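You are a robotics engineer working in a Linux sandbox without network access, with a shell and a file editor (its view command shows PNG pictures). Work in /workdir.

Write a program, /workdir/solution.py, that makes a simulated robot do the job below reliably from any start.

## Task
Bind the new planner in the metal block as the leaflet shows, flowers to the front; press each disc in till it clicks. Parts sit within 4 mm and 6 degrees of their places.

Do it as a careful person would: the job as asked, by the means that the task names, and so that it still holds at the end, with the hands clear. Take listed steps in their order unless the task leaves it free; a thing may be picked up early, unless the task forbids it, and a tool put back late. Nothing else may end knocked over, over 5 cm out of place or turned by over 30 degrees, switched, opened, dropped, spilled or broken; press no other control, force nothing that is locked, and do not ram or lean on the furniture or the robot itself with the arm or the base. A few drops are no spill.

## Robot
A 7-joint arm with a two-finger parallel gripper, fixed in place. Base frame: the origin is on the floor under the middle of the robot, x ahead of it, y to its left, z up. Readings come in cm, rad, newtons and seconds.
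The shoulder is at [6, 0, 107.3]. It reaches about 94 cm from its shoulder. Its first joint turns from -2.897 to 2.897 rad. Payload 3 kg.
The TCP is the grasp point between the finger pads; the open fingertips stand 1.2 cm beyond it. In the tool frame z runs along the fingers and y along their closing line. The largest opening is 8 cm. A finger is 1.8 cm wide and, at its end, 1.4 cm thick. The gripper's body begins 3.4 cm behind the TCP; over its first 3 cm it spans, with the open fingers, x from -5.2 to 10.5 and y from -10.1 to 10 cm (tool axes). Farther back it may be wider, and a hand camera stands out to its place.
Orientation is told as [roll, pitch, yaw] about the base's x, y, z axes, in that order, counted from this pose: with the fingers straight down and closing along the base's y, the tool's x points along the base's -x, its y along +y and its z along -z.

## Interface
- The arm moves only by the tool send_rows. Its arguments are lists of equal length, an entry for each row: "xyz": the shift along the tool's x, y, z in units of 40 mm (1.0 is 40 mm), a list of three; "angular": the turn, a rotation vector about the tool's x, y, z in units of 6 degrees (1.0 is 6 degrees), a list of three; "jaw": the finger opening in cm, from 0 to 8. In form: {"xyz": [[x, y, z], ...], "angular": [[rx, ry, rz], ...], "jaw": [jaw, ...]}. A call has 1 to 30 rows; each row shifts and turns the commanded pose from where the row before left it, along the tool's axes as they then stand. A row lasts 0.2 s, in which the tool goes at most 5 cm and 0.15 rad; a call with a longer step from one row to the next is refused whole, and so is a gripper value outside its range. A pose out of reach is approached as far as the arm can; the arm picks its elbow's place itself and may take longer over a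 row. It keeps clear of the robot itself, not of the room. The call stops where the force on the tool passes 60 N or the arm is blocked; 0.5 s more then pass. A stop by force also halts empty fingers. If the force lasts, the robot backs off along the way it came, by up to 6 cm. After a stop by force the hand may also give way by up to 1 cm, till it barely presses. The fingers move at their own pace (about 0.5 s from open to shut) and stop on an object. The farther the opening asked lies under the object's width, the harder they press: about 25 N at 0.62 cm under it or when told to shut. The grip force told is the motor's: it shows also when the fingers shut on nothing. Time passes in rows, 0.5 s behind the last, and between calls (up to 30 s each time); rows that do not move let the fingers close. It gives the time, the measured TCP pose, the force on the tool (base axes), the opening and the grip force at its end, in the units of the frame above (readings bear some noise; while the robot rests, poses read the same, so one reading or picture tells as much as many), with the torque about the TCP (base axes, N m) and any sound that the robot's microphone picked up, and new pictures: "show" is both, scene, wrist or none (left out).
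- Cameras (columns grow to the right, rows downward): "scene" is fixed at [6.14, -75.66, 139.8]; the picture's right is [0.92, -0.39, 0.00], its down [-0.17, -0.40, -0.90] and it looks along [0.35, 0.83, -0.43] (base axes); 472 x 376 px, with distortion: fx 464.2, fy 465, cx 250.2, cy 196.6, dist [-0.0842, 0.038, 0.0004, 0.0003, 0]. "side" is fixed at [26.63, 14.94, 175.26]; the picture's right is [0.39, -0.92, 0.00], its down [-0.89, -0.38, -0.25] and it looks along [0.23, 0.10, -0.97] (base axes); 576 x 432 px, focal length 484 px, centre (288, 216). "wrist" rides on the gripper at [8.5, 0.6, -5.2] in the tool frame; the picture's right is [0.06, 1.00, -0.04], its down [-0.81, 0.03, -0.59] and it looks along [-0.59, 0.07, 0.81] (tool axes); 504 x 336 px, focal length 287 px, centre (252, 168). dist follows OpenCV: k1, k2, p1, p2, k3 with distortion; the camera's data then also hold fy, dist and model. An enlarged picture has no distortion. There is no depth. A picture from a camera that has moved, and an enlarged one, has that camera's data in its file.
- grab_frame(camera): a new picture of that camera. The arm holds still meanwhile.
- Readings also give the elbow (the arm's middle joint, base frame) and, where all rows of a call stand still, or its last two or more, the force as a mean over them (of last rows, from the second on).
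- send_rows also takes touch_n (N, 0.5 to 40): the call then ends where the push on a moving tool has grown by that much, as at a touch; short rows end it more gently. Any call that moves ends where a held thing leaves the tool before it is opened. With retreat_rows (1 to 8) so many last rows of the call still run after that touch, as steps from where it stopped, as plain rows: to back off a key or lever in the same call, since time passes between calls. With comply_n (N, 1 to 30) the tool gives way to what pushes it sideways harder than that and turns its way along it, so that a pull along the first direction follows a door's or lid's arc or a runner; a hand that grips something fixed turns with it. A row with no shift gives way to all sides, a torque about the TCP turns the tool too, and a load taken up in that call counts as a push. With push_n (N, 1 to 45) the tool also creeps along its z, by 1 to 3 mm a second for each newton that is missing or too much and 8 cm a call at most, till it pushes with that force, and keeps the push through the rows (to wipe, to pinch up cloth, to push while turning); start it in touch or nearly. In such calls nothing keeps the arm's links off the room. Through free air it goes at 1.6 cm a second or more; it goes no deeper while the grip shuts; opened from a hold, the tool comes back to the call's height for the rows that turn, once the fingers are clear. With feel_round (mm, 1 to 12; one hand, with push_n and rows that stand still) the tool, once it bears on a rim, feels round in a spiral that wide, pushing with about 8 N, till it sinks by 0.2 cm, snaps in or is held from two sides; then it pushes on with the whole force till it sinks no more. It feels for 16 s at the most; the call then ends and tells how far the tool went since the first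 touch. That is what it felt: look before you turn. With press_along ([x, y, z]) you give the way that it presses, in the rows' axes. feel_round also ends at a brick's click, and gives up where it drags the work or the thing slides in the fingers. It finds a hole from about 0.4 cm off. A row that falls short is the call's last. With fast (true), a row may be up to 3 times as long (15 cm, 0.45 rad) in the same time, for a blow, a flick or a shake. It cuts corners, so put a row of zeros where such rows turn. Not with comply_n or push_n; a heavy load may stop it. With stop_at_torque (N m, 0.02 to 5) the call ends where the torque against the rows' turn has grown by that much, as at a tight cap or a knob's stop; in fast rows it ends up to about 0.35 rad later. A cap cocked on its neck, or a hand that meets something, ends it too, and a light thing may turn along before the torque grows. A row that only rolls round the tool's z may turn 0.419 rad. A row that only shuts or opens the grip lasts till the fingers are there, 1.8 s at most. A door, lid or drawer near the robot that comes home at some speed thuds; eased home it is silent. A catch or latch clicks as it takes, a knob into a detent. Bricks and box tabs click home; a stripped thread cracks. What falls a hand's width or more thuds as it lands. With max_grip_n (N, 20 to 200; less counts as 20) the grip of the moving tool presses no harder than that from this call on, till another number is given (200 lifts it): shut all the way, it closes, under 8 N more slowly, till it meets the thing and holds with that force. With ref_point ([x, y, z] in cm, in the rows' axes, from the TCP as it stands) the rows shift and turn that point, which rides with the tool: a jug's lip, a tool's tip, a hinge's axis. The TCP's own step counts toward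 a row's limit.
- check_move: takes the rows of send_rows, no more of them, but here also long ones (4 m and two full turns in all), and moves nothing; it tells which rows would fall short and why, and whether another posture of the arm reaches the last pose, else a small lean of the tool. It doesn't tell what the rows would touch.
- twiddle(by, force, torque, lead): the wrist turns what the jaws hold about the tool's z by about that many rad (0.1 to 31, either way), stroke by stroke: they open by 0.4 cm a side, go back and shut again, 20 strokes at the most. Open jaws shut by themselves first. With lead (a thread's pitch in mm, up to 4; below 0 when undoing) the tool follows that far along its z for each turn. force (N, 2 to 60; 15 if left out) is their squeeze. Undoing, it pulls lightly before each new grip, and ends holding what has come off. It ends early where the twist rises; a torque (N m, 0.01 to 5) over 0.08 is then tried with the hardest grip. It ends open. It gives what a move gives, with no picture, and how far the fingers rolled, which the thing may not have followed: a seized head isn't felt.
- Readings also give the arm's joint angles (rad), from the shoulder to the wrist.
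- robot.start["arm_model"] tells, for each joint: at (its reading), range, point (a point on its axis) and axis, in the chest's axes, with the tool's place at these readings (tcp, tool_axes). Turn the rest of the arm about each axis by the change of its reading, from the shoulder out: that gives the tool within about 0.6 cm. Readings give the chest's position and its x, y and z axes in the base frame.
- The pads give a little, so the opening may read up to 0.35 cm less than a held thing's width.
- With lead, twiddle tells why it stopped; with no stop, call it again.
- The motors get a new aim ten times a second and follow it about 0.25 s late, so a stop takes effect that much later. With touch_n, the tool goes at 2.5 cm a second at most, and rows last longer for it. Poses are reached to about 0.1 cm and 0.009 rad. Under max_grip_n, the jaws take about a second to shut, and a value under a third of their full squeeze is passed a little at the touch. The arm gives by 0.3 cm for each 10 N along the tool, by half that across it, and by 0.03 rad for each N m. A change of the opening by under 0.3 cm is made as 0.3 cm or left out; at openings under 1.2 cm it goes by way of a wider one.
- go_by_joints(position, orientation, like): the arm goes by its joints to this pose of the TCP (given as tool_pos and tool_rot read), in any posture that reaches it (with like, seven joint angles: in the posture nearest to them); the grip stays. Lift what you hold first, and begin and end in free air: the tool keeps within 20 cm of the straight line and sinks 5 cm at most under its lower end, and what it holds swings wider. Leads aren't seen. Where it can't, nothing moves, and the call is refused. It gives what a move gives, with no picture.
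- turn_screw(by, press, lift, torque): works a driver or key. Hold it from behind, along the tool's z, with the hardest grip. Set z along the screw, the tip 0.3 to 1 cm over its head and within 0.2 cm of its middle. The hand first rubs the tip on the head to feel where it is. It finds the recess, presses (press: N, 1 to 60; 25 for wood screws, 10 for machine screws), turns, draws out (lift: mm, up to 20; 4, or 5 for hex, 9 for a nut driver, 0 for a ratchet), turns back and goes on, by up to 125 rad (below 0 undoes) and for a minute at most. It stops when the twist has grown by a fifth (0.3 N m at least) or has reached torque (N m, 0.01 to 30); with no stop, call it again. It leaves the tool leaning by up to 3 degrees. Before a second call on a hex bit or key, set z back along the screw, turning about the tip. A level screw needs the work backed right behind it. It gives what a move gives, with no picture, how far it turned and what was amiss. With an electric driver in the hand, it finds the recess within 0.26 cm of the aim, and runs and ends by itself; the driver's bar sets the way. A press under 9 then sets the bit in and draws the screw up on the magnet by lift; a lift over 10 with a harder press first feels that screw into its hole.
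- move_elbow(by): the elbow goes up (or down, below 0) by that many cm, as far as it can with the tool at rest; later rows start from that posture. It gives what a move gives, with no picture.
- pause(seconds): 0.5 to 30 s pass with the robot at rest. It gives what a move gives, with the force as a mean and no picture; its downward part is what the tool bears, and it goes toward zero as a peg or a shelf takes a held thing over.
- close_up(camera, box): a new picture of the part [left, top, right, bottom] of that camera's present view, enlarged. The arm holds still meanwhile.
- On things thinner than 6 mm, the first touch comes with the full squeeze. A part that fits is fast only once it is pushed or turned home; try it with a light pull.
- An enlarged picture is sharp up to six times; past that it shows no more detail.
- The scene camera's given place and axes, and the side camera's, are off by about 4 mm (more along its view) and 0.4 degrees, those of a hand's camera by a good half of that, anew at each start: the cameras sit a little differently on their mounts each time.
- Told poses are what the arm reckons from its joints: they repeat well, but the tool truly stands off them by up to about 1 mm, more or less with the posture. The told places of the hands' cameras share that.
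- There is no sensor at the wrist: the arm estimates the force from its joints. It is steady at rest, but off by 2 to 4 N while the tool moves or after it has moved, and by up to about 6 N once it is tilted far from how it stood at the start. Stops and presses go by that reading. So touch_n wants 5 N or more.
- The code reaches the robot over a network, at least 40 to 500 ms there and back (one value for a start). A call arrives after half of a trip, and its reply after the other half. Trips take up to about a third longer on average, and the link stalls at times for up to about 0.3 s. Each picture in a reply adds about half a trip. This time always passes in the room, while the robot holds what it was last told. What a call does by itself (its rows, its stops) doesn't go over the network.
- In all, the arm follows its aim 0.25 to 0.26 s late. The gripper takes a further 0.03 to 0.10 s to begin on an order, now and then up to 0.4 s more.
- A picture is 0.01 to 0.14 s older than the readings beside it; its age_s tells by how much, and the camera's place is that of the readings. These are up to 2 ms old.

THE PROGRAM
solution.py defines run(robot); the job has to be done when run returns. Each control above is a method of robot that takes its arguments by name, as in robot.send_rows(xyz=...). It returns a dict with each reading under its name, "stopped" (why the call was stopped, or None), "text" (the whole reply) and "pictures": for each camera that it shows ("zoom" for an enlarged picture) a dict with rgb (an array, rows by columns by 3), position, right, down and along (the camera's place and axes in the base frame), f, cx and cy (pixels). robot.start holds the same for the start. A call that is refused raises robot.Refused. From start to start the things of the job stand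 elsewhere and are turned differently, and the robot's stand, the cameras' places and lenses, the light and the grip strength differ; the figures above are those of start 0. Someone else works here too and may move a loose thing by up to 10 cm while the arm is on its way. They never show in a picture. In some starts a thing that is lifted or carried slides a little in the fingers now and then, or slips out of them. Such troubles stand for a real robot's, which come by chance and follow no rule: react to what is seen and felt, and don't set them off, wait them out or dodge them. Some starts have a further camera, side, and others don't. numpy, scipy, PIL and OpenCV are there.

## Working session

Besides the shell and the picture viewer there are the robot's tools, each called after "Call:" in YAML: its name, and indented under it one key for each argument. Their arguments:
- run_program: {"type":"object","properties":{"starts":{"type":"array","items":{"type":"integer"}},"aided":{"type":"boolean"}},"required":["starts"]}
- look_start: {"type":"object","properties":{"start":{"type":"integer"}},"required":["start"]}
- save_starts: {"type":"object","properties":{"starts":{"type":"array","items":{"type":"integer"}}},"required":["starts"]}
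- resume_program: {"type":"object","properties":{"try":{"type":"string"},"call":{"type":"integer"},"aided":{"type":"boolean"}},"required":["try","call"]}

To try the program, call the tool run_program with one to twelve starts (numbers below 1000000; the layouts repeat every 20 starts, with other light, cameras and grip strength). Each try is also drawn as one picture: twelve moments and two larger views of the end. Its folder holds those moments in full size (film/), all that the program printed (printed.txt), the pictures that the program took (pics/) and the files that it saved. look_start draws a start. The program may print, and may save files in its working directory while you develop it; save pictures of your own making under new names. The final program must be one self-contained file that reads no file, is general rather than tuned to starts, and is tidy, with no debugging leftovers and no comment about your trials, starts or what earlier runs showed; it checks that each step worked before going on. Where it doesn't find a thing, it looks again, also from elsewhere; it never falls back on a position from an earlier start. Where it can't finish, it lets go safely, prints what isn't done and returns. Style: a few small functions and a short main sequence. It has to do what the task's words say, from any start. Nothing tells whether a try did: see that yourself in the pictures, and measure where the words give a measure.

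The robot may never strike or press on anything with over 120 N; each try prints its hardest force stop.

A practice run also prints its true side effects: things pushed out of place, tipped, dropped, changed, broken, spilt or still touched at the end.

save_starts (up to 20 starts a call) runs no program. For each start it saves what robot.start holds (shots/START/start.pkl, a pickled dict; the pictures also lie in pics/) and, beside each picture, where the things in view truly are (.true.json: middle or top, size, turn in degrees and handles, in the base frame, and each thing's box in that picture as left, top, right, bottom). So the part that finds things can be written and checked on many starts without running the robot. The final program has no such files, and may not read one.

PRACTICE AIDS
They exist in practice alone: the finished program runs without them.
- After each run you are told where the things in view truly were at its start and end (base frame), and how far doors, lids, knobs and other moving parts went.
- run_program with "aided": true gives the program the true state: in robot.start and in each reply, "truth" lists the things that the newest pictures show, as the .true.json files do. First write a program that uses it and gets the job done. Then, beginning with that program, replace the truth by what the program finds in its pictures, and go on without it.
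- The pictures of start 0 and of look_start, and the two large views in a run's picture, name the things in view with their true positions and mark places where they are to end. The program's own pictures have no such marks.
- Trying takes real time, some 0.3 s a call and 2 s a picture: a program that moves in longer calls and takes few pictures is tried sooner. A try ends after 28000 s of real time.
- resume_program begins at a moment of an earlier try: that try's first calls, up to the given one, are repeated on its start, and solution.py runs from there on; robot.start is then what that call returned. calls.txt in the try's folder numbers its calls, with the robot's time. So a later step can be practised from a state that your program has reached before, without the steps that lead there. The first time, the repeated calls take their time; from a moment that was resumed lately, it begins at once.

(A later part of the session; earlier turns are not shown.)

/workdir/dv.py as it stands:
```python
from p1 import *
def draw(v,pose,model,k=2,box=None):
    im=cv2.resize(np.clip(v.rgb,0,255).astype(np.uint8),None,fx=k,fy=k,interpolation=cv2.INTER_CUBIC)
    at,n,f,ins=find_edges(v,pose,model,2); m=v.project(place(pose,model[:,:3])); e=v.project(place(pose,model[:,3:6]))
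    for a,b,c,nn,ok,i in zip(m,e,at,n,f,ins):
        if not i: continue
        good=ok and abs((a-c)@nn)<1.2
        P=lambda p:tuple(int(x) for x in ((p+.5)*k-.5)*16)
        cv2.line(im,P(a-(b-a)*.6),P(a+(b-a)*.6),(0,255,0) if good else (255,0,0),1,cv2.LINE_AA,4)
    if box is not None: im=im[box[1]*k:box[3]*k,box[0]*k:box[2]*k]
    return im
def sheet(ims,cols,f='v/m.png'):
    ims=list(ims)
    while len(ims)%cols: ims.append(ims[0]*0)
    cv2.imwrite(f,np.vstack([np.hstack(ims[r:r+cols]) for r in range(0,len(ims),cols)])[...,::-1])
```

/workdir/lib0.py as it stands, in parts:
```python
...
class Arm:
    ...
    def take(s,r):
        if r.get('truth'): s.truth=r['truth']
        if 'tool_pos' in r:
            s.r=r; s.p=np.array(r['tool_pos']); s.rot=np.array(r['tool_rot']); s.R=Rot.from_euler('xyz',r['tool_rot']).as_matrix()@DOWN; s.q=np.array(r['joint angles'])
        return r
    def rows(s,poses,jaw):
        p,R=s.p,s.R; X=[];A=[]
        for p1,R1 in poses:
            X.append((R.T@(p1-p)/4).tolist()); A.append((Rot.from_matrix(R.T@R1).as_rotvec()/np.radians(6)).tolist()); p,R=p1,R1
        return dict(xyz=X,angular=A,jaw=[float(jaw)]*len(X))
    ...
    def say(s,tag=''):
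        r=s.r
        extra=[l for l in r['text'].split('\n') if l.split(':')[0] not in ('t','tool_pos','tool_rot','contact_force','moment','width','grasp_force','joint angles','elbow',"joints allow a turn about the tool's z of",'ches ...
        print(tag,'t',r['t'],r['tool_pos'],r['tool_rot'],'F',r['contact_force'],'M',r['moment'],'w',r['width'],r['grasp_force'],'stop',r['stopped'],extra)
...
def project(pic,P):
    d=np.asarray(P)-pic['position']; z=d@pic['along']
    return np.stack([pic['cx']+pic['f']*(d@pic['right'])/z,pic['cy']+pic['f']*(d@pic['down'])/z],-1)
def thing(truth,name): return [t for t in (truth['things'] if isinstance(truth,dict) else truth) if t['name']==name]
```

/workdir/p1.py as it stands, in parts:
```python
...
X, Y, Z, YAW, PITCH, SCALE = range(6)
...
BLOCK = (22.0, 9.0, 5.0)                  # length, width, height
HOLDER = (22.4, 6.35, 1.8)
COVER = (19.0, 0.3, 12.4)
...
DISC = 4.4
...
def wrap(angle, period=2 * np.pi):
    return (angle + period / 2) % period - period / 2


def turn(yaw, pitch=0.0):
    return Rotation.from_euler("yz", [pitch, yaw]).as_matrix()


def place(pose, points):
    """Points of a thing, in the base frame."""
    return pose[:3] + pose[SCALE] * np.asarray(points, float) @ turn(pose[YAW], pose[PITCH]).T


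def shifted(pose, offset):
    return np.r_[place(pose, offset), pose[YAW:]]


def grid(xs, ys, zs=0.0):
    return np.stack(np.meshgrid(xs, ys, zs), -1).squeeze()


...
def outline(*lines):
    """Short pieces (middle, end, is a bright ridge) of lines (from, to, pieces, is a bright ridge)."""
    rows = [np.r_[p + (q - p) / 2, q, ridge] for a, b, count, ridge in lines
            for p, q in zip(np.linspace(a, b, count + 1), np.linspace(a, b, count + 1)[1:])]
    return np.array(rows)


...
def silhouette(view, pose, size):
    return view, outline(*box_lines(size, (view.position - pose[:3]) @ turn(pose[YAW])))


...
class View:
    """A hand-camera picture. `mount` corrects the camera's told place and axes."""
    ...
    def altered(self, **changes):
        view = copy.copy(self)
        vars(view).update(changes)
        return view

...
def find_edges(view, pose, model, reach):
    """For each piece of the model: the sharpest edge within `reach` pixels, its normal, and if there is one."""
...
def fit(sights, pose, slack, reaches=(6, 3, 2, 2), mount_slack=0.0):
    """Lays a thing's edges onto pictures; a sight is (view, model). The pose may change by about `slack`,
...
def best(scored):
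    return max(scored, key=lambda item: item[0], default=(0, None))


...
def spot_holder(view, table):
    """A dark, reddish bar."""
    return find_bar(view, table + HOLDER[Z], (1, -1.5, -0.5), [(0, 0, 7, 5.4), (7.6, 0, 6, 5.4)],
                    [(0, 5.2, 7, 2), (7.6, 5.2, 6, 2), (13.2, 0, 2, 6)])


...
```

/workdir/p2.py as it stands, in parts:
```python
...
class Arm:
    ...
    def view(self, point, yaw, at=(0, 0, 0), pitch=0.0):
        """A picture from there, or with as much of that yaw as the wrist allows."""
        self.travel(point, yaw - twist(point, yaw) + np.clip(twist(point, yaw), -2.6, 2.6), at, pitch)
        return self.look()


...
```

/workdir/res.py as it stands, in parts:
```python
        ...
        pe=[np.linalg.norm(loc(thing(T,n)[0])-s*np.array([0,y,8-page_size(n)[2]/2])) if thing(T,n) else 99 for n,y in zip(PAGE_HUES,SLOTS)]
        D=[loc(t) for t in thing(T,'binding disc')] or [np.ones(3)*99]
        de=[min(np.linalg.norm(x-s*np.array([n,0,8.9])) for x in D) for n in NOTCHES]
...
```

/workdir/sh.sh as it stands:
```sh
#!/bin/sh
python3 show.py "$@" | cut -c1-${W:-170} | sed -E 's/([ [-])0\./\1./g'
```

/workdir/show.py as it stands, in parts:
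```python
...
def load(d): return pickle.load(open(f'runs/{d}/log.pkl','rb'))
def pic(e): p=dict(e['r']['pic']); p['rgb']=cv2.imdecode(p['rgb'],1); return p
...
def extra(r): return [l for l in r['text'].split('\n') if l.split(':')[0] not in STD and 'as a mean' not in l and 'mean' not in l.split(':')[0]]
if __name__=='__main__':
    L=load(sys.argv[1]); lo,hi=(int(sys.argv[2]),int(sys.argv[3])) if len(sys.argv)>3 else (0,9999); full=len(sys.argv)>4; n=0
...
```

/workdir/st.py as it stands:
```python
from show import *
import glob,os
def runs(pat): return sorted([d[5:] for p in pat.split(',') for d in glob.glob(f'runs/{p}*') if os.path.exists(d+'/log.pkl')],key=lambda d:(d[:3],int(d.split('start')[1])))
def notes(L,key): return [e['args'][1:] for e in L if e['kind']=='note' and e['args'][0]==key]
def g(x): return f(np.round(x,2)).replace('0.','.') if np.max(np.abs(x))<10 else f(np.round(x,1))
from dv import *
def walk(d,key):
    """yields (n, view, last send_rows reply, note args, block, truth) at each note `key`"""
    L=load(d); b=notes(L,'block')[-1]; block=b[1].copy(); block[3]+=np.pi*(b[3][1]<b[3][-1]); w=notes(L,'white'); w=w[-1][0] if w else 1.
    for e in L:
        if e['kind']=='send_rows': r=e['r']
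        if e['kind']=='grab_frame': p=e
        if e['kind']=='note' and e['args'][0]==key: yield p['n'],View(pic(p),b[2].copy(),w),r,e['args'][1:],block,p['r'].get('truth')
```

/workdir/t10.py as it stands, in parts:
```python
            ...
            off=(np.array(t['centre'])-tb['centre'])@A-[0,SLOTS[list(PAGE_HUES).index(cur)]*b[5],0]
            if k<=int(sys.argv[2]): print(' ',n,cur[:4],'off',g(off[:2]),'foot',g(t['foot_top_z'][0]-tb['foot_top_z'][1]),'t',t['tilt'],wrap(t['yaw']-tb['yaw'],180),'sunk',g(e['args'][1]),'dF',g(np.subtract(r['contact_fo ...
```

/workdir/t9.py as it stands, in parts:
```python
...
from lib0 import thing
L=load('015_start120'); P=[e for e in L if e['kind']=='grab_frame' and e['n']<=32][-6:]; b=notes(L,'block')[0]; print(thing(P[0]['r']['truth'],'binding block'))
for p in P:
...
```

```bash
cd /workdir && python3 res.py 016 | cut -c10-230; python3 ev.py 016 | sed -E 's/ MOVE@[0-9]+ page r\[[^]]*\]//g' | cut -c10-260 | grep -E "slide|LEFT|MOVE"; for r in 129 133; do W=125 ./sh.sh 016_start$r 280 316 full | awk 'NR%2==0 || !/>/' | sed -E 's/\] \[[^]]*\] F/] F/'; done
```

```text
120 t720 OK  p.15 d.21 F2!,20,20,20,21,22,19,19 blk.95 chk.9/.13 face.82 edge.7 seat.84/.09 hold.79 pre.68 viv1.91/4.43 j3 .79 u1 
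124 t526 OK  p.15 d.19 F blk.99 chk.9/.1 face.76 edge.47 seat.76/.25 hold1. pre.77 viv1.59/4.86 j3 .86 u1 
127 t735 OK  p.1 d.13 F blk1. chk.92/.05 face.79 edge.47 seat.84/.17 hold.69 pre.93 viv1.99/4.58 j3 .65 u1 
128 t609 OK  p.09 d.1 F blk.99 chk1./.06 face.74 edge.37 seat.79/.14 hold.94 pre.88 viv1.73/4.02 j3 .66 u0 
129 t472 BAD p.14 d15.5 F49!,45! blk1. chk.93/.04 face.84 edge.59 seat.63/.1 hold.96 pre.97 viv./3.94 j3 .64 u0 Not finished: a disc did not click in
130 t623 OK  p.15 d.14 F blk1. chk1./.21 face.76 edge.53 seat.53/.2 hold.98 pre.96 viv1.73/3.31 j3 .7 u0 
131 t538 OK  p.18 d.2 F5 blk1. chk1./.12 face.87 edge.65 seat.68/.41 hold.85 pre.9 viv1.7/3.37 j3 .68 u1 
132 t348 BAD p.1 d26. F blk.98 chk1./.06 face.82 edge.43 seat.79/.16 hold.73 pre.68 viv1.72/2.66 j3 1.01 u1 A gold disc: the fingers met something. / A gold disc: the fingers met something. / A gold disc: the fingers met 
133 t418 BAD p.14 d14.2 F50!,50! blk.98 chk1./.08 face.79 edge.54 seat.68/.29 hold.94 pre1. viv./4.25 j3 1.13 u1 Not finished: a disc did not click in
134 t602 OK  p.1 d.09 F18,19,11,12 blk.99 chk1./.14 face.84 edge.69 seat.68/.17 hold.58 pre.89 viv1.72/4.22 j3 .88 u2 
136 t719 OK  p.1 d.25 F14,20,35,25,21,18,2!,49! blk1. chk.85/.05 face.89 edge.41 seat.58/.16 hold.85 pre.79 viv1.66/4.24 j3 1.74 u3 Not finished: a disc did not click in
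139 t630 OK  p.14 d.11 F blk1. chk1./.05 face.82 edge.63 seat.76/.23 hold.98 pre.87 viv1.57/4.6 j3 .75 u1 
120: |ba |bl |ye slide@126[0.2 -0.3]t0 |pi |fr |go |go |go |go |re slide@380[-0.1 -0.9] |re |re 
127: |ba |bl |ye |pi |fr |go |go LEFT@281(t+0.0 z+0) |go LEFT@312(t+0.0 z+0) |go LEFT@340(t+0.0 z+0) |re |re |re LEFT@430(t+0.0 z+0) 
129: |ba |bl |ye |pi |fr |go slide@245[0.1 -0.1] Not finished: a disc did not click in
131: |ba |bl |ye |pi |fr |go |go |go |go slide@341[-0. -0.3] |re slide@372[-0. -0.2] |re |re 
281   > 432.8 [75.4, 41.01, 88.38] F [.2, 1.0, .6] w .9 []
283   > 435.5 [75.61, 41.02, 91.46] F [.0, -.2, -.6] w .0 []
283 settled [-.029 -.02 .008] .001
284   > 438.8 [75.74, 41.06, 90.45] F [-1.6, .5, .2] w .0 ["stopped in row 11: the force on the too
286   > 441.0 [75.72, 40.99, 90.41] F [.1, .0, 4.8] w .0 []
288   > 442.9 [75.67, 41.0, 90.37] F [-.3, .0, 9.1] w .0 []
290   > 444.8 [75.63, 41.13, 90.37] F [-.5, .9, 12.3] w .0 []
292   > 446.7 [75.66, 41.02, 90.38] F [-.2, .0, 14.8] w .0 []
294   > 448.6 [75.65, 41.07, 90.36] F [-1.1, 1.2, 18.8] w .0 []
296   > 450.7 [75.62, 41.08, 90.3] F [-2.2, 2.9, 23.2] w .0 []
298   > 452.6 [75.71, 40.97, 90.34] F [-1.3, .8, 26.8] w .0 []
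300   > 454.6 [75.66, 41.04, 90.3] F [-3.7, 1.0, 32.3] w .0 []
302   > 456.5 [75.69, 41.03, 90.3] F [-3.7, 2.8, 34.8] w .0 []
304   > 458.5 [75.62, 41.04, 90.26] F [-1.1, 1.0, 38.7] w .0 []
306   > 460.4 [75.61, 41.01, 90.25] F [-2.3, -.3, 44.3] w .0 []
308   > 462.3 [75.65, 41.11, 90.25] F [-1.2, .4, 45.3] w .0 []
308 press False [.045 .097 -.217] [-1.2 .4 45.3]
309   > 463.3 [75.52, 40.78, 90.27] F [-3.7, 1.0, 30.8] w .0 []
311   > 465.2 [75.53, 40.95, 90.37] F [-1.6, .2, 11.7] w .0 []
313   > 467.2 [75.59, 40.97, 90.38] F [-.8, 2.4, 2.6] w .0 []
315    grab_frame
281   > 386.6 [75.13, 14.54, 88.6] F [1.2, .5, 3.3] w .36 []
283   > 389.0 [75.31, 14.58, 91.29] F [2.1, 1.5, -.8] w .9 []
284 settled [-.005 -.003 -.065] .005
286   > 393.8 [75.21, 14.64, 90.4] F [.9, 1.4, 3.4] w .0 []
288   > 395.4 [75.31, 14.59, 90.36] F [.7, 2.0, 7.2] w .0 []
290   > 396.9 [75.29, 14.59, 90.36] F [.4, 1.8, 12.0] w .0 []
292   > 398.4 [75.3, 14.61, 90.33] F [-.3, 1.6, 17.0] w .0 []
294   > 399.9 [75.29, 14.62, 90.28] F [-1.1, .5, 20.7] w .0 []
296   > 401.4 [75.36, 14.55, 90.29] F [-.9, .0, 25.1] w .0 []
298   > 403.0 [75.35, 14.58, 90.28] F [-.9, .8, 27.9] w .0 []
300   > 404.6 [75.35, 14.57, 90.27] F [-1.0, .8, 32.4] w .0 []
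302   > 406.1 [75.33, 14.6, 90.26] F [-.7, .7, 37.1] w .0 []
304   > 407.6 [75.32, 14.51, 90.24] F [-.2, .3, 41.7] w .0 []
306   > 409.1 [75.37, 14.57, 90.24] F [-.4, 1.2, 45.6] w .0 []
308   > 410.6 [75.35, 14.4, 90.23] F [.3, -1.1, 50.5] w .0 []
308 press False [.078 -.159 -.124] [.3 -1.1 50.5]
309   > 411.4 [75.04, 14.59, 90.26] F [1.0, .8, 26.9] w .0 []
311   > 412.9 [75.2, 14.57, 90.34] F [.9, 1.0, 9.5] w .0 []
313   > 414.4 [75.25, 14.51, 90.37] F [1.0, .6, 4.0] w .0 []
315    grab_frame
```

```bash
cd /workdir && cat > t12.py <<'E'
# per disc: truth offsets in hand / over the notch / final, and when the snap was heard
from st import *
from lib0 import thing
from scipy.spatial.transform import Rotation as Rot
def table(d):
    L=load(d); blk=notes(L,'block')[-1]; b=blk[1].copy(); b[3]+=np.pi*(blk[3][1]<blk[3][-1]); rows=[]; tb=None
    for e in L:
        if e['kind']=='note' and e['args'][0]=='DISC': rows.append(dict(notch=e['args'][2],pics=[],heard=[],F=0,run=d,s=b[5]))
        if e['kind']=='send_rows':
            r=e['r']; jaw=e['kw']['jaw'][-1]
            if rows:
                rows[-1]['F']=max(rows[-1]['F'],r['contact_force'][2])
                if r.get('heard'): rows[-1]['heard'].append((e['n'],r['heard']))
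        if e['kind']=='grab_frame':
            T=e['r']['truth']; tb=(thing(T,'binding block') or [tb])[0]
            if rows and thing(T,'binding disc') and jaw<1.2:
                c=np.array(min(thing(T,'binding disc'),key=lambda t:np.linalg.norm(np.subtract(t['centre'],r['tool_pos'])))['centre'])
                home=np.r_[tb['centre'][:2],tb['foot_top_z'][1]]+turn(b[3])@[rows[-1]['notch'],0,8.9]*b[5]
                rows[-1]['pics'].append((e['n'],(c-r['tool_pos'])@Rot.from_euler('xyz',r['tool_rot']).as_matrix(),(c-home)@turn(b[3]),r['width'],r['grasp_force'],e,r))
    return rows
if __name__=='__main__':
  for d in runs(sys.argv[1]):
    print(d)
    for r in table(d):
        P=r['pics']
        if len(P)>=3: print(' ',P[-3][0],'hand',g(P[-3][1]),g(P[-2][1]),'w',P[-2][3],round(P[-2][4]),'over',g(P[-2][2][:2]),'end',g(P[-1][2]),'F',round(r['F']),*[f'{n}:{h}' for n,h in r['heard']])
E
python3 t12.py 016_start129,016_start133,016_start136,016_start120,016_start127,016_start134
```

```text
016_start120
  232 hand [. -.03 -1.78] [.04 -.05 -1.77] w 0.37 36 over [.07 -.03] end [-.06 .38 -.01] F 20 249:snap
  271 hand [.05 -.02 -1.83] [.05 -.02 -1.81] w 0.37 36 over [-. .08] end [-.05 -.01 -.01] F 20 285:snap
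  309 hand [.07 -.03 -1.82] [.09 .06 -1.83] w 0.37 36 over [-.04 .05] end [-.08 -.04 -.01] F 20 319:snap
  343 hand [-.03 .01 -1.89] [-.06 .02 -1.89] w 0.37 36 over [-.03 -.11] end [-.16 .07 -.01] F 21 354:snap
  380 hand [.08 -. -2.69] [.01 -.02 -2.77] w 0.32 36 over [-.01 -.06] end [-.1 -.01 -.01] F 22 397:snap
  423 hand [-.02 .03 -1.82] [-.04 -.01 -1.83] w 0.37 36 over [-.05 -.09] end [-.13 -.04 -.01] F 19 434:snap
  462 hand [-.08 -.03 -1.96] [-.08 . -7.22] w 0.94 0 over [-.08 -.12] end [-5.13 -.09 -.01] F 19 469:snap
016_start127
  260 hand [.19 -.05 -1.61] [.04 .02 -1.6] w 0.31 60 over [.03 .08] end [.03 .08 .04] F 2 264:snap
  287 hand [.19 -.09 -1.53] [.26 -.03 -1.51] w 0.34 60 over [-.05 -.11] end [-.04 .03 .04] F 3 295:snap
  318 hand [.21 -.06 -1.47] [.14 -.03 -1.52] w 0.31 60 over [.04 -.03] end [.04 -.03 .04] F 3 322:snap
  346 hand [.07 -.14 -1.48] [.14 -.09 -1.42] w 0.31 61 over [-.03 -.08] end [.05 -.02 .04] F 3 351:snap
  373 hand [-.1 -.04 -1.49] [-.17 -.03 -1.57] w 0.31 60 over [.03 .27] end [.07 .05 .04] F 3 384:snap
  407 hand [.22 -.04 -1.53] [.19 -.01 -1.51] w 0.31 60 over [-.02 -.14] end [. . .04] F 1 414:snap
  447 hand [.16 . -1.48] [.05 -.08 -7.01] w 1.01 0 over [.01 .01] end [-4.77 -. .04] F 1 448:snap
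016_start129
  250 hand [-.13 -.03 -1.61] [-.07 .17 -6.85] w 0.0 42 over [-.08 .29] end [-.08 .29 -.12] F 49
016_start133
  252 hand [.04 -.05 -1.49] [.17 -.07 -6.76] w 0.0 28 over [-.06 -.19] end [-.06 -.19 -.14] F 50
016_start134
  237 hand [-.03 -.03 -1.58] [-. .05 -1.62] w 0.38 26 over [.04 .] end [.04 . -.] F 3 244:snap
  266 hand [-.08 .04 -1.66] [-.07 .01 -1.66] w 0.38 26 over [.03 .12] end [.1 .05 -.] F 18 277:snap
  301 hand [-.11 . -1.52] [-.17 .03 -1.54] w 0.38 26 over [.03 .24] end [.1 .03 -.] F 19 311:snap
  335 hand [-.08 -.03 -1.52] [-.15 -.02 -1.52] w 0.4 26 over [-.04 .14] end [-.04 -. -.] F 2 339:snap
  367 hand [.12 -.04 -1.58] [.16 -.04 -1.55] w 0.38 26 over [.01 -.12] end [. .02 -.] F 11 377:snap
  400 hand [.16 -.06 -1.54] [.16 -.04 -1.58] w 0.38 26 over [.01 -.14] end [. . -.] F 2 404:snap
  429 hand [.14 -.01 -1.59] [.1 -.06 -7.1] w 0.95 0 over [-. -.02] end [-5.03 -. -.] F 12 434:snap
016_start136
  236 hand [-.09 -.04 -1.52] [-.05 . -1.5] w 0.39 23 over [-.02 -.02] end [-.02 .08 -.02] F 14 244:snap
  267 hand [.01 .02 -1.5] [-.04 -.06 -1.48] w 0.38 24 over [.06 -.01] end [-.04 .09 -.02] F 20 280:snap
  304 hand [-.11 .03 -1.54] [-.15 .02 -1.47] w 0.38 23 over [-.06 -.09] end [-.16 .01 -.02] F 35 325:snap
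  351 hand [-.15 .01 -1.46] [-.15 -.05 -1.56] w 0.38 23 over [.02 -.18] end [-.08 -.08 -.02] F 25 366:snap
  392 hand [-.2 .01 -1.5] [-.2 .01 -1.54] w 0.36 23 over [.02 -.21] end [-.08 -.01 -.02] F 21 403:snap
  427 hand [-.21 .02 -1.41] [-.2 .01 -1.4] w 0.42 23 over [. -.2] end [-.1 -. -.02] F 18 441:snap
  468 hand [-.15 .05 -1.55] [-.15 .08 -6.86] w 0.0 16 over [-.12 -.19] end [-4.92 -. -.02] F 49
```

```bash
cd /workdir && cat > t9.py <<'E'
from st import *
from lib0 import thing
from t12 import table
ims=[]; S=[]
for d in runs('016'):
    o=d[9:]
    for n,v,r,args,b,T in walk(d,'holder'):
        t=thing(T,'disc rack')
        if t: t=t[0]; o+=' '+g((args[1][:3]-np.r_[t['centre'][:2],t['foot_top_z'][1]])@turn(args[1][3])); S.append(np.array(t['size'])/b[5])
    print(o)
print(np.mean(S,0),np.std(S,0))
for d,k in (('016_start132',0),('016_start127',0),('016_start134',4)):
    n,v,r,args,b,T=list(walk(d,'holder'))[k]
    P=[e for e in load(d) if e['kind']=='grab_frame']; v1=View(pic([p for p in P if p['n']<n][-1]),v.mount); v3=View(pic([p for p in P if p['n']>n][0]),v.mount)
    for u in (v1,v,v3): ims.append(draw(u,args[1],silhouette(u,args[1],HOLDER)[1],1))
for d in ('016_start129','016_start133','016_start136'): ims.append(pic(table(d)[0]['pics'][1][5])['rgb'])
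sheet(ims,3)
E
python3 t9.py
```

```text
120 [.02 .1 .18] [.03 .04 .17] [-.01 .1 .24] [-.01 .11 .22] [.01 .03 .27] [.08 .07 .17] [-.07 .07 .25]
124 [.07 .07 -.02] [.08 .05 -.01] [.07 .05 -.03] [.09 .06 -.04] [.08 .03 -.03] [.11 .04 -.02] [.14 .04 .01]
127 [-.04 -.05 .08] [-.08 -.08 .06] [-.07 -.08 .06] [-.05 -.08 .07] [-.04 -.08 .09] [-.05 -.1 .06] [-.06 -.08 .08]
128 [-.03 .04 .09] [-.03 .02 .1] [-.01 .02 .11] [-.02 .03 .12] [-.05 .02 .14] [-.04 .03 .1] [-.04 .02 .12]
129 [.06 .09 .01]
130 [-.04 -.07 .1] [-.03 -.06 .1] [-.04 -.06 .1] [-.03 -.07 .12] [-.04 -.07 .11] [-.03 -.05 .11] [-.04 -.05 .1]
131 [-.01 -.01 .04] [-. .03 .05] [.01 -.01 .04] [-.02 .02 .03] [-.01 .01 .06] [-.02 .02 .07] [-.02 -. .08]
132 [-1.49 .01 .21] [-1.4 .02 .19] [-1.48 -.06 .31] [-1.49 -.04 .25]
133 [.04 -.01 -.08]
134 [-. -.02 .08] [-.01 -.04 .09] [-.03 -.01 .06] [-.01 -.02 .1] [-.03 -. .09] [-.03 -.01 .11] [-.01 -.04 .1] [-.04 -.05 .1]
136 [.02 .06 -.02] [.02 .06 -.02] [.01 .06 -.03] [.04 .06 -.01] [.02 .06 -.01] [.03 .07 .01] [.03 .05 .01]
139 [-.08 .03 -.02] [-.08 .04 -.04] [-.07 .03 -.07] [.01 . -.04] [.03 . -.03] [.02 -.02 -.05] [-.02 -.01 -.03]
[22.395  6.399  1.806] [0.061 0.029 0.027]
```

View /workdir/v/m.png

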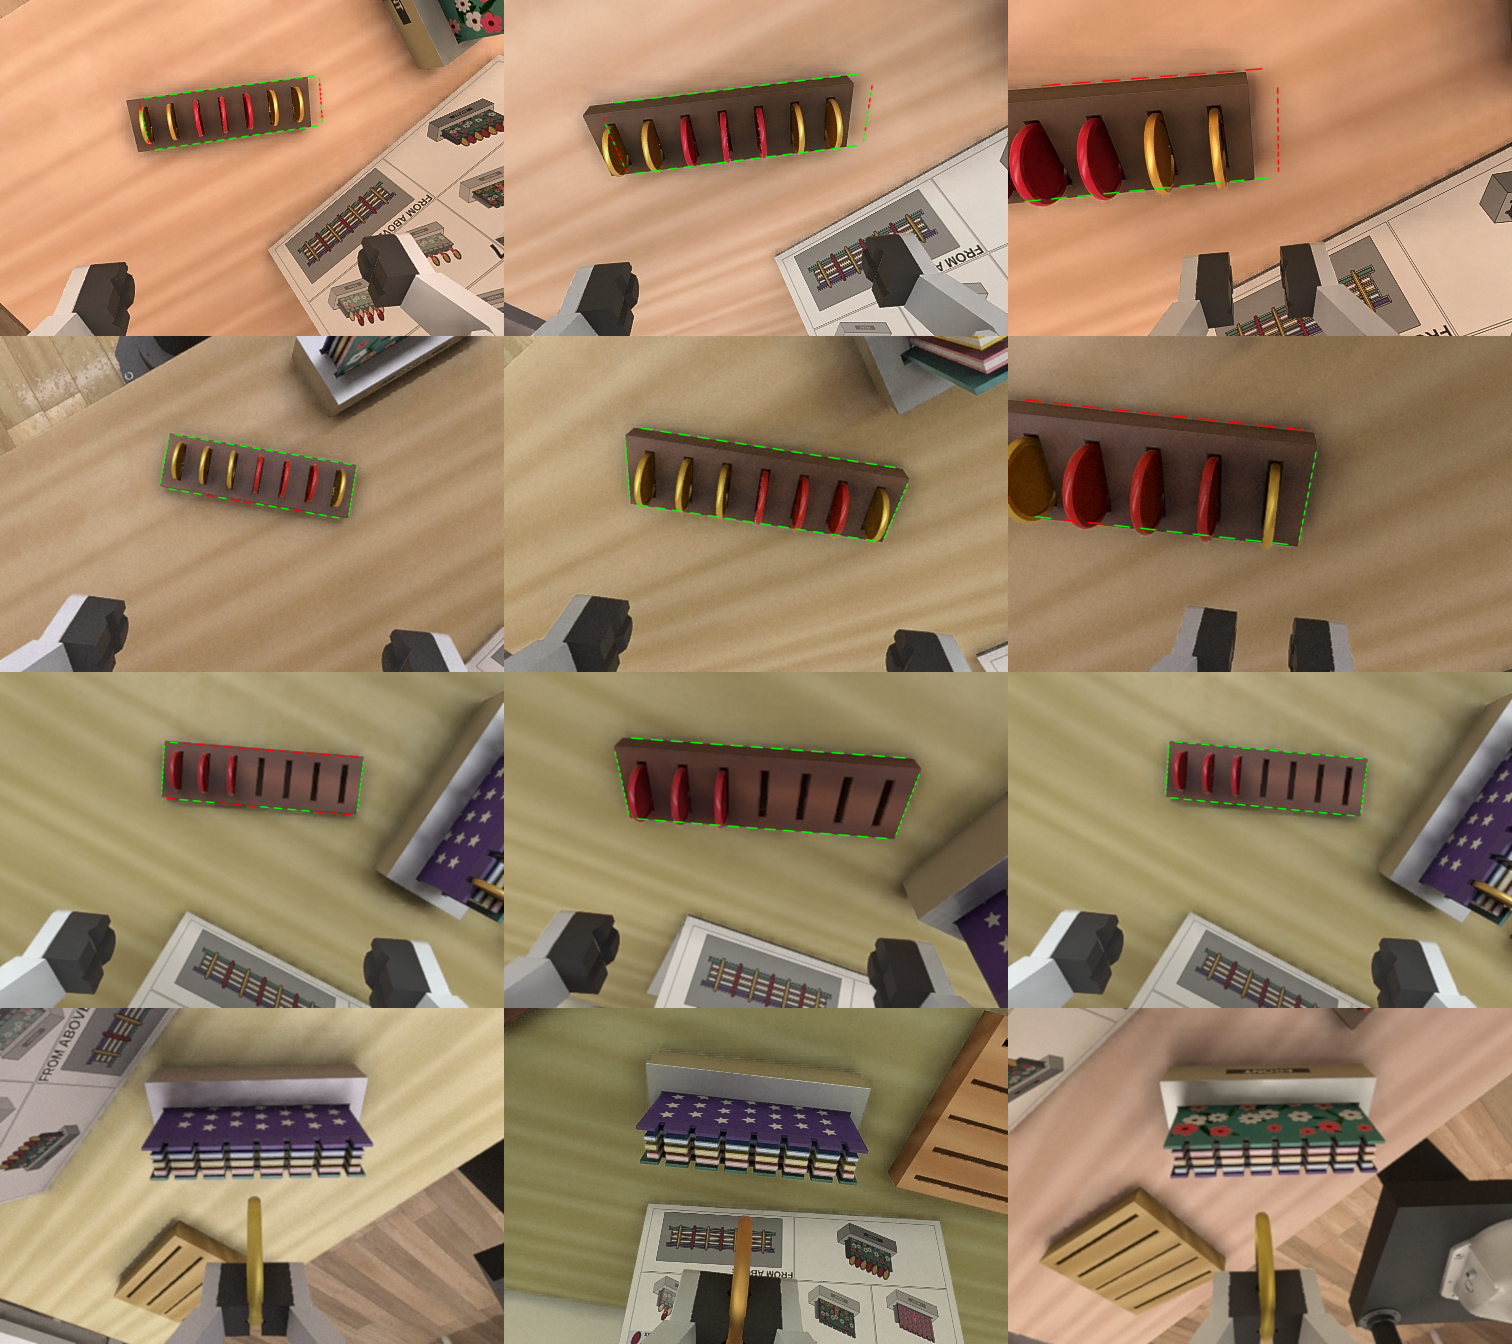

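```bash
cd /workdir
cat > t13.py <<'E'
from st import *
from lib0 import thing
D=[]
for d in runs(sys.argv[1]):
    L=load(d); B=notes(L,'block'); w=notes(L,'white')
    if not w: continue
    mount=B[-1][2]; P=[]; V=lambda p:View(pic(p),mount.copy(),w[-1][0]).altered(); guess=None
    for e in L:
        if e['kind']=='grab_frame': P.append(e)
        if e['kind']=='note':
            a=e['args']
            if a[0]=='guess' and a[1]=='disc holder': guess=a[4]
            if a[0]=='holder': h=a[2]
            if a[0]=='seats' and a[1]: seat=a[1][0]
            if a[0]=='pre disc':
                c=np.array(min(thing(P[-1]['r']['truth'],'binding disc'),key=lambda t:np.linalg.norm(t['centre']-place(h,[seat,0,.9])))['centre']); t=thing(P[-2]['r']['truth'],'disc rack')[0]
                D.append((d,h,seat,[pic(p) for p in P[-3:]],mount,w[-1][0],c,np.r_[t['centre'][:2],t['foot_top_z'][1]],guess)); guess=None
pickle.dump(D,open('v/hold.pkl','wb')); print(len(D))
E
python3 t13.py 012,014,015,016; cat > t9.py <<'E'
from st import *
D=pickle.load(open('v/hold.pkl','rb')); R=[]
def tips(view,pose):
    eye=(view.position-pose[:3])@turn(pose[YAW])/pose[SCALE]
    arc=np.arctan2(eye[Y],eye[Z])+np.array([-1,1])*np.arccos(DISC/2/np.hypot(eye[Y],eye[Z]))
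    return outline(*[(*grid([-.12,.12],DISC/2*np.sin(a),DISC/2*np.cos(a)),1,False) for a in arc])
for d,h,seat,P,mount,w,c,hc,guess in D:
    if 'start132' in d: continue
    pose=shifted(h,[seat,0,.9]); true=((c-pose[:3])@turn(h[3]))[1]; row=[true]
    for p in P:
        v=View(p,mount,w); m=tips(v,pose); k=np.linalg.norm(v.project(place(pose,[0,1,0]))-v.project(pose[:3]))
        at,n,f_,ins=find_edges(v,pose,m,max(3,int(.4*k))); a=v.project(place(pose,m[:,:3])); b=v.project(place(shifted(pose,[0,.1,0]),m[:,:3]))
        row+=list(.1*((at-a)*n).sum(1)/((b-a)*n).sum(1))
    R.append(row)
R=np.array(R); E=R[:,1:]-R[:,:1]; print('true sd',R[:,0].std()); print('med',np.median(E,0),'mad',1.48*np.median(abs(E-np.median(E,0)),0),'sd',E.std(0))
for nm,e in (('above',E[:,:2].mean(1)),('front',E[:,2:4].mean(1)),('pre',E[:,4:].mean(1)),('median',np.median(E,1)),('far',E[:,[3,5]].mean(1))): print(nm,g(e.mean()),g(e.std()),g(e.min()),g(e.max()))
E
python3 t9.py
```

```text
134
true sd 0.14647396338463772
med [ 0.05  -0.023 -0.116 -0.084 -0.061  0.06 ] mad [0.109 0.127 0.196 0.132 0.174 0.095] sd [0.126 0.21  0.184 0.121 0.158 0.087]
above .02 .13 -.28 .53
front -.09 .13 -.37 .24
pre . .1 -.23 .28
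median -.03 .1 -.33 .28
far -.02 .08 -.23 .15
```

```bash
cd /workdir && cat > t9.py <<'E'
from st import *
D=pickle.load(open('v/hold.pkl','rb')); R=[]
def tips(view,pose,sides):
    eye=(view.position-pose[:3])@turn(pose[YAW])/pose[SCALE]
    arc=np.arctan2(eye[Y],eye[Z])+np.array(sides)*np.arccos(DISC/2/np.hypot(eye[Y],eye[Z]))
    return view,outline(*[(*grid([-.12,.12],DISC/2*np.sin(a),DISC/2*np.cos(a)),1,False) for a in arc])
C={'all':([0,1,2],[-1,1],(6,3,2)),'far2':([1,2],[1],(6,3,2)),'far3':([0,1,2],[1],(6,3,2)),'prefar':([2],[1],(8,3)),'pre':([2],[-1,1],(8,3)),'far2b':([1,2],[1],(8,8))}
for d,h,seat,P,mount,w,c,hc,guess in D:
    if 'start132' in d: continue
    pose=shifted(h,[seat,0,.9]); true=((c-hc)@turn(h[3]))[1]; V=[View(p,mount,w) for p in P]
    R.append([true]+[((fit([tips(V[i],pose,s) for i in I],pose,[.3,.3,0,0,0,0],re)[1]-pose)[:3]@turn(h[3]))[1]-true for I,s,re in C.values()])
R=np.array(R)
for nm,e in zip(['none',*C],R.T): print(nm,g(e.mean()),g(e.std()),np.sort(e)[[0,1,2,-3,-2,-1]].round(2))
E
python3 t9.py
```

```text
none . .13 [-0.25 -0.22 -0.22  0.22  0.23  0.25]
all -.06 .11 [-0.29 -0.29 -0.28  0.18  0.19  0.21]
far2 -. .12 [-0.41 -0.35 -0.35  0.18  0.19  0.19]
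far3 -.02 .1 [-0.36 -0.31 -0.29  0.16  0.17  0.18]
prefar .04 .08 [-0.3  -0.13 -0.11  0.18  0.2   0.21]
pre -.06 .13 [-0.35 -0.34 -0.31  0.18  0.2   0.21]
far2b -. .1 [-0.38 -0.33 -0.32  0.16  0.17  0.19]
```

```bash
cd /workdir && sed -i 's/HOLDER = (22.4, 6.35, 1.8)/HOLDER = (22.4, 6.4, 1.8)/' p1.py && cat > t9.py <<'E'
from st import *
import time
D=pickle.load(open('v/hold.pkl','rb')); R=[]; blk={}
for d,h,seat,P,mount,w,c,hc,guess in D[::2]:
    if d not in blk: blk[d]=notes(load(d),'block')[-1][1]
    b=blk[d]; table=b[2]-5*b[5]; V=[View(p,mount,w) for p in P]; t=time.time()
    sc,p=spot_holder(V[0],table); p[3]=h[3]+wrap(p[3]-h[3],np.pi); p[5]=b[5]; p[2]=table+1.8*b[5]; t1=time.time()
    sh,q=best(fit([silhouette(V[1],p,HOLDER)],shifted(p,o),[1,1,0.05,.05,0,0],(5,3,2)) for o in grid([-.5,0,.5],[-.5,0,.5]).reshape(-1,3))
    s3,q3=fit([silhouette(V[2],q,HOLDER)],q,[.2,.2,.1,.01,0,0],(3,2))
    R.append([sc,*((p[:3]-hc)@turn(h[3]))[:2],p[3]-h[3],sh,*((q[:3]-hc)@turn(h[3])),q[3]-h[3],s3,t1-t,time.time()-t1])
R=np.array(R); print(R.min(0).round(2));print(R.max(0).round(2));print(R.std(0).round(2))
E
python3 t9.py
```

```text
[ 0.39 -1.27 -0.21 -0.05  0.83 -1.46 -0.06 -0.14 -0.    0.67  0.24  0.1 ]
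[1.22 0.71 0.82 0.06 1.   0.14 0.16 0.29 0.   1.   0.38 0.24]
[0.14 0.37 0.26 0.03 0.03 0.19 0.05 0.11 0.   0.07 0.02 0.03]
```

```bash
cd /workdir && sed -i 's/grid(\[-.5,0,.5\],\[-.5,0,.5\])/grid(np.linspace(-1.8,1.8,7),[-.6,0,.6])/' t9.py && python3 t9.py; W=200 ./sh.sh 016_start127 278 283 full | cut -c1-330; python3 - <<'E'
from st import *
L={e.get('n'):e for e in load('016_start127')}
for n in range(278,284): print(n,L[n]['kw'].get('jaw'),L[n]['r'].get('width'),L[n]['r'].get('grasp_force'),L[n]['r'].get('stopped'))
E
```

```text
[ 0.39 -1.27 -0.21 -0.05  0.9  -0.86 -0.06 -0.14 -0.    0.76  0.27  0.29]
[1.22 0.71 0.82 0.06 1.   0.14 0.19 0.29 0.   1.   0.4  0.6 ]
[0.14 0.37 0.26 0.03 0.02 0.11 0.05 0.1  0.   0.06 0.03 0.07]
278   > 482.7 [40.74, 36.76, 79.6] [.004, -.003, .206] F [.6, 3.0, .4] w 1.68 []
279   > 484.6 [40.68, 36.67, 77.09] [.002, -.003, .204] F [1.3, 2.3, .8] w 1.68 []
279 settled [.024 .037 .079] .001
280   > 485.9 [40.67, 36.69, 77.1] [.0, .005, .206] F [1.9, 2.7, 1.2] w .76 []
281   > 487.4 [40.67, 36.68, 77.1] [.0, .005, .206] F [1.9, 2.6, 1.4] w .34 ['stopped in row 2: the held thing left the tool; the commanded pose is now the measured one']
282   > 488.6 [40.67, 36.69, 77.1] [.0, .005, .206] F [1.9, 2.8, 1.3] w .34 []
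283    grab_frame
278 [1.7] 1.68 0.2 None
279 [1.7, 1.7, 1.7, 1.7, 1.7] 1.68 0.2 None
280 [0.7, 0.7] 0.76 0.1 None
281 [0.33, 0.33] 0.34 59.9 stopped in row 2: the held thing left the tool; the commanded pose is now the measured one
282 [0.0, 0.0] 0.34 60.2 None
283 None None None None
```

```bash
cd /workdir && python3 - <<'E'
from st import *
for d in runs('016'):
    L=[e for e in load(d) if e['kind']=='send_rows']
    print(d[9:],max(e['r']['grasp_force'] for e in L),*[f"{a['r']['width']:.2f}>{b['r']['grasp_force']:.0f}"[1:] for a,b in zip(L,L[1:]) if b['kw']['jaw'][-1]==.33])
E
cat >> t9.py <<'E'
k=np.argmin(R[:,5]); d,h,seat,P,mount,w,c,hc,guess=D[::2][k]; print(d,R[k].round(2)); v=View(P[1],mount,w); q=h.copy(); q[:3]=hc+turn(h[3])@R[k,5:8]; sheet([draw(v,q,silhouette(v,q,HOLDER)[1],2,(40,40,420,200))],1)
E
python3 t9.py | tail -1
```

```text
120 36.7 .78>0 .62>22 .64>36 .67>22 .74>2 .62>36 .78>36 .76>36 .71>36 .60>36 .78>36 .62>36
124 50.6 .73>0 .73>20 .65>50 .70>20 .68>4 .65>50 .65>50 .65>50 .65>49 .70>20 .62>50 .65>50
127 60.7 .78>3 .67>18 .73>18 .73>18 .67>5 .76>60 .76>60 .62>60 .70>60 .70>60 .62>60 .70>6
128 27.6 .68>0 .72>16 .74>16 .74>17 .64>0 .78>27 .76>27 .68>18 .76>16 .60>27 .76>27 .60>27
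129 56.8 .67>2 .64>56 .67>54 .67>22 .70>3 .70>56
130 61.6 .69>0 .69>19 .63>0 .75>18 .78>3 .78>60 .75>61 .63>61 .75>61 .60>61 .75>61 .60>61
131 41.4 .67>0 .64>20 .64>40 .64>20 .64>0 .61>40 .61>40 .67>39 .80>40 .77>20 .67>40 .80>40
132 41.6 .74>1 .70>20 .69>20 .76>21 .76>0
133 37.5 .78>0 .63>37 .69>19 .75>19 .78>2 .66>37
134 27.0 .76>1 .68>26 .77>26 .67>26 .67>0 .77>26 .70>26 .79>26 .68>26 .79>26 .68>26 .70>26
136 24.0 .81>0 .68>23 .77>23 .77>23 .75>0 .75>23 .78>23 .74>23 .61>23 .77>23 .70>23 .75>23
139 43.7 .63>3 .76>21 .62>10 .64>22 .78>0 .76>43 .78>43 .63>22 .77>43 .76>43 .78>43 .78>43
012_start6 [ 0.96  0.3   0.74  0.06  0.9  -0.86  0.19  0.04 -0.    0.77  0.38  0.54]
```

View /workdir/v/m.png

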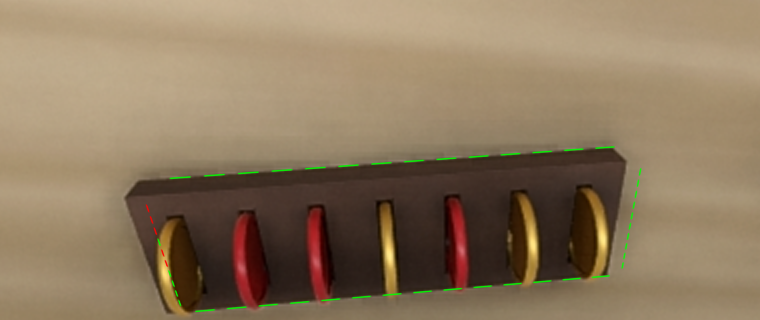

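```bash
cd /workdir && sed -i 's/silhouette(V\[1\],p,HOLDER)/silhouette(V[1].altered(rgb=V[1].rgb\/5),p,HOLDER)/' t9.py && python3 t9.py | head -3; python3 - <<'E'
from st import *
from lib0 import thing
from scipy.spatial.transform import Rotation as Rot
R=[]
for d in runs('009,010,012,014,015,016'):
    L=load(d); B=notes(L,'block'); s=B[-1][1][5]; disc=False; sp=None; fresh=False; r=None
    for e in L:
        if e['kind']=='note' and e['args'][0]=='DISC': disc=True
        if e['kind']=='send_rows':
            r=e['r']; j=e['kw']['jaw'][-1]
            if j>1: fresh=True; sp=None
            if disc and r['stopped'] and 'as was asked' not in r['stopped']: sp=r['stopped'][17:70]
        if e['kind']=='grab_frame' and disc and j==0 and fresh:
            fresh=False; c=np.array(min(thing(e['r']['truth'],'binding disc'),key=lambda t:np.linalg.norm(np.subtract(t['centre'],r['tool_pos'])))['centre'])
            h=(c-r['tool_pos'])@Rot.from_euler('xyz',r['tool_rot']).as_matrix()+[0,0,2.2*s]; R.append([*h,r['width']/s,r['grasp_force'],r['contact_force'][2]])
            if sp: print(d,e['n'],g(h),r['width'],r['grasp_force'],sp)
R=np.array(R)
for lo in np.arange(.1,1,.1):
    m=(R[:,2]>=lo)&(R[:,2]<lo+.1)
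    if m.any(): print(round(lo,1),m.sum(),R[m,3:].mean(0).round(2),R[m,5].max())
E
```

```text
[ 0.39 -1.27 -0.21 -0.05  0.92 -0.1  -0.06 -0.14 -0.    0.76  0.26  0.2 ]
[1.22 0.71 0.82 0.06 1.   0.14 0.16 0.29 0.   1.   0.43 0.52]
[0.14 0.37 0.26 0.03 0.02 0.05 0.05 0.1  0.   0.05 0.05 0.06]
010_start9 313 [-.21 -.15 .74] 0.51 0.0  the force on the tool passed its limit at 88 N (the 
012_start16 422 [.23 .01 .69] 0.35 50.0  the force on the tool passed its limit at 60 N (the 
016_start127 283 [.23 -.04 .67] 0.34 60.2  the held thing left the tool; the commanded pose is 
016_start127 314 [.11 .04 .61] 0.31 60.2  the held thing left the tool; the commanded pose is 
016_start127 342 [.14 -.04 .63] 0.31 59.8  the held thing left the tool; the commanded pose is 
016_start127 432 [.18 -.05 .61] 0.31 59.5  the held thing left the tool; the commanded pose is 
0.2 1 [ 0.35 56.9  -0.7 ] -0.7
0.3 10 [ 0.36 50.36  0.54] 1.7
0.4 43 [ 0.36 45.95  0.36] 2.1
0.5 73 [ 0.36 43.12  0.78] 3.7
0.6 50 [ 0.37 45.27  0.34] 3.3
0.7 8 [ 0.42 33.52  0.01] 1.1
```

```bash
cd /workdir && python3 - <<'E'
from st import *
for d,lo,hi in (('016_start136',468,484),('016_start120',232,240),('016_start133',252,279),('016_start129',250,276)):
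    print(d,*[f"{e['r']['tool_pos'][2]:.2f}/{e['r']['contact_force'][2]:.0f}/{e['r']['width']}{'S' if e['r']['stopped'] else ''}".replace('/0.','/.') for e in load(d) if e['kind']=='send_rows' and lo<=e['n']<=hi])
E
```

```text
016_start136 89.54/-1/.36S 89.40/-2/.36 89.29/-2/.36 89.14/-2/.36 89.00/2/.36 88.99/-2/.94 91.82/-1/.94 91.81/-0/.0 91.81/-1/.0 91.80/-1/.0 91.79/-1/.0 90.73/1/.0S 90.71/4/.0 90.71/6/.0 90.70/10/.0 90.69/12/.0
016_start120 103.58/2/.37 93.11/1/.37 92.97/1/.37 90.39/1/.37S 90.30/1/.37 90.08/2/.37 89.97/2/.37
016_start133 88.64/1/.36S 88.65/3/.36 88.64/5/.36 88.63/8/.36 88.63/9/.36 88.62/11/.36 88.61/14/.36 88.60/15/.36 88.59/18/.36 88.59/19/.36 88.58/20/.36 88.58/24/.36 88.58/25/.36 88.57/28/.36 88.57/29/.36 88.57/32/.36 88.57/34/.36 88.56/36/.36 88.56/38/.36 88.56/40/.36 88.56/42/.36 88.55/45/.36 88.55/47/.36 88.56/50/.36 88.58/26/.36 88.60/14/.36 88.61/12/.36
016_start129 88.65/-0/.35S 88.66/3/.35 88.65/5/.35 88.64/7/.35 88.63/10/.35 88.63/10/.35 88.62/15/.35 88.62/15/.35 88.62/17/.35 88.61/18/.35 88.61/21/.35 88.61/23/.35 88.59/26/.35 88.59/27/.35 88.59/30/.35 88.58/31/.35 88.58/34/.35 88.58/35/.35 88.58/37/.35 88.57/40/.35 88.57/41/.35 88.57/44/.35 88.56/45/.35 88.56/48/.35 88.56/49/.35 88.59/29/.35
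```

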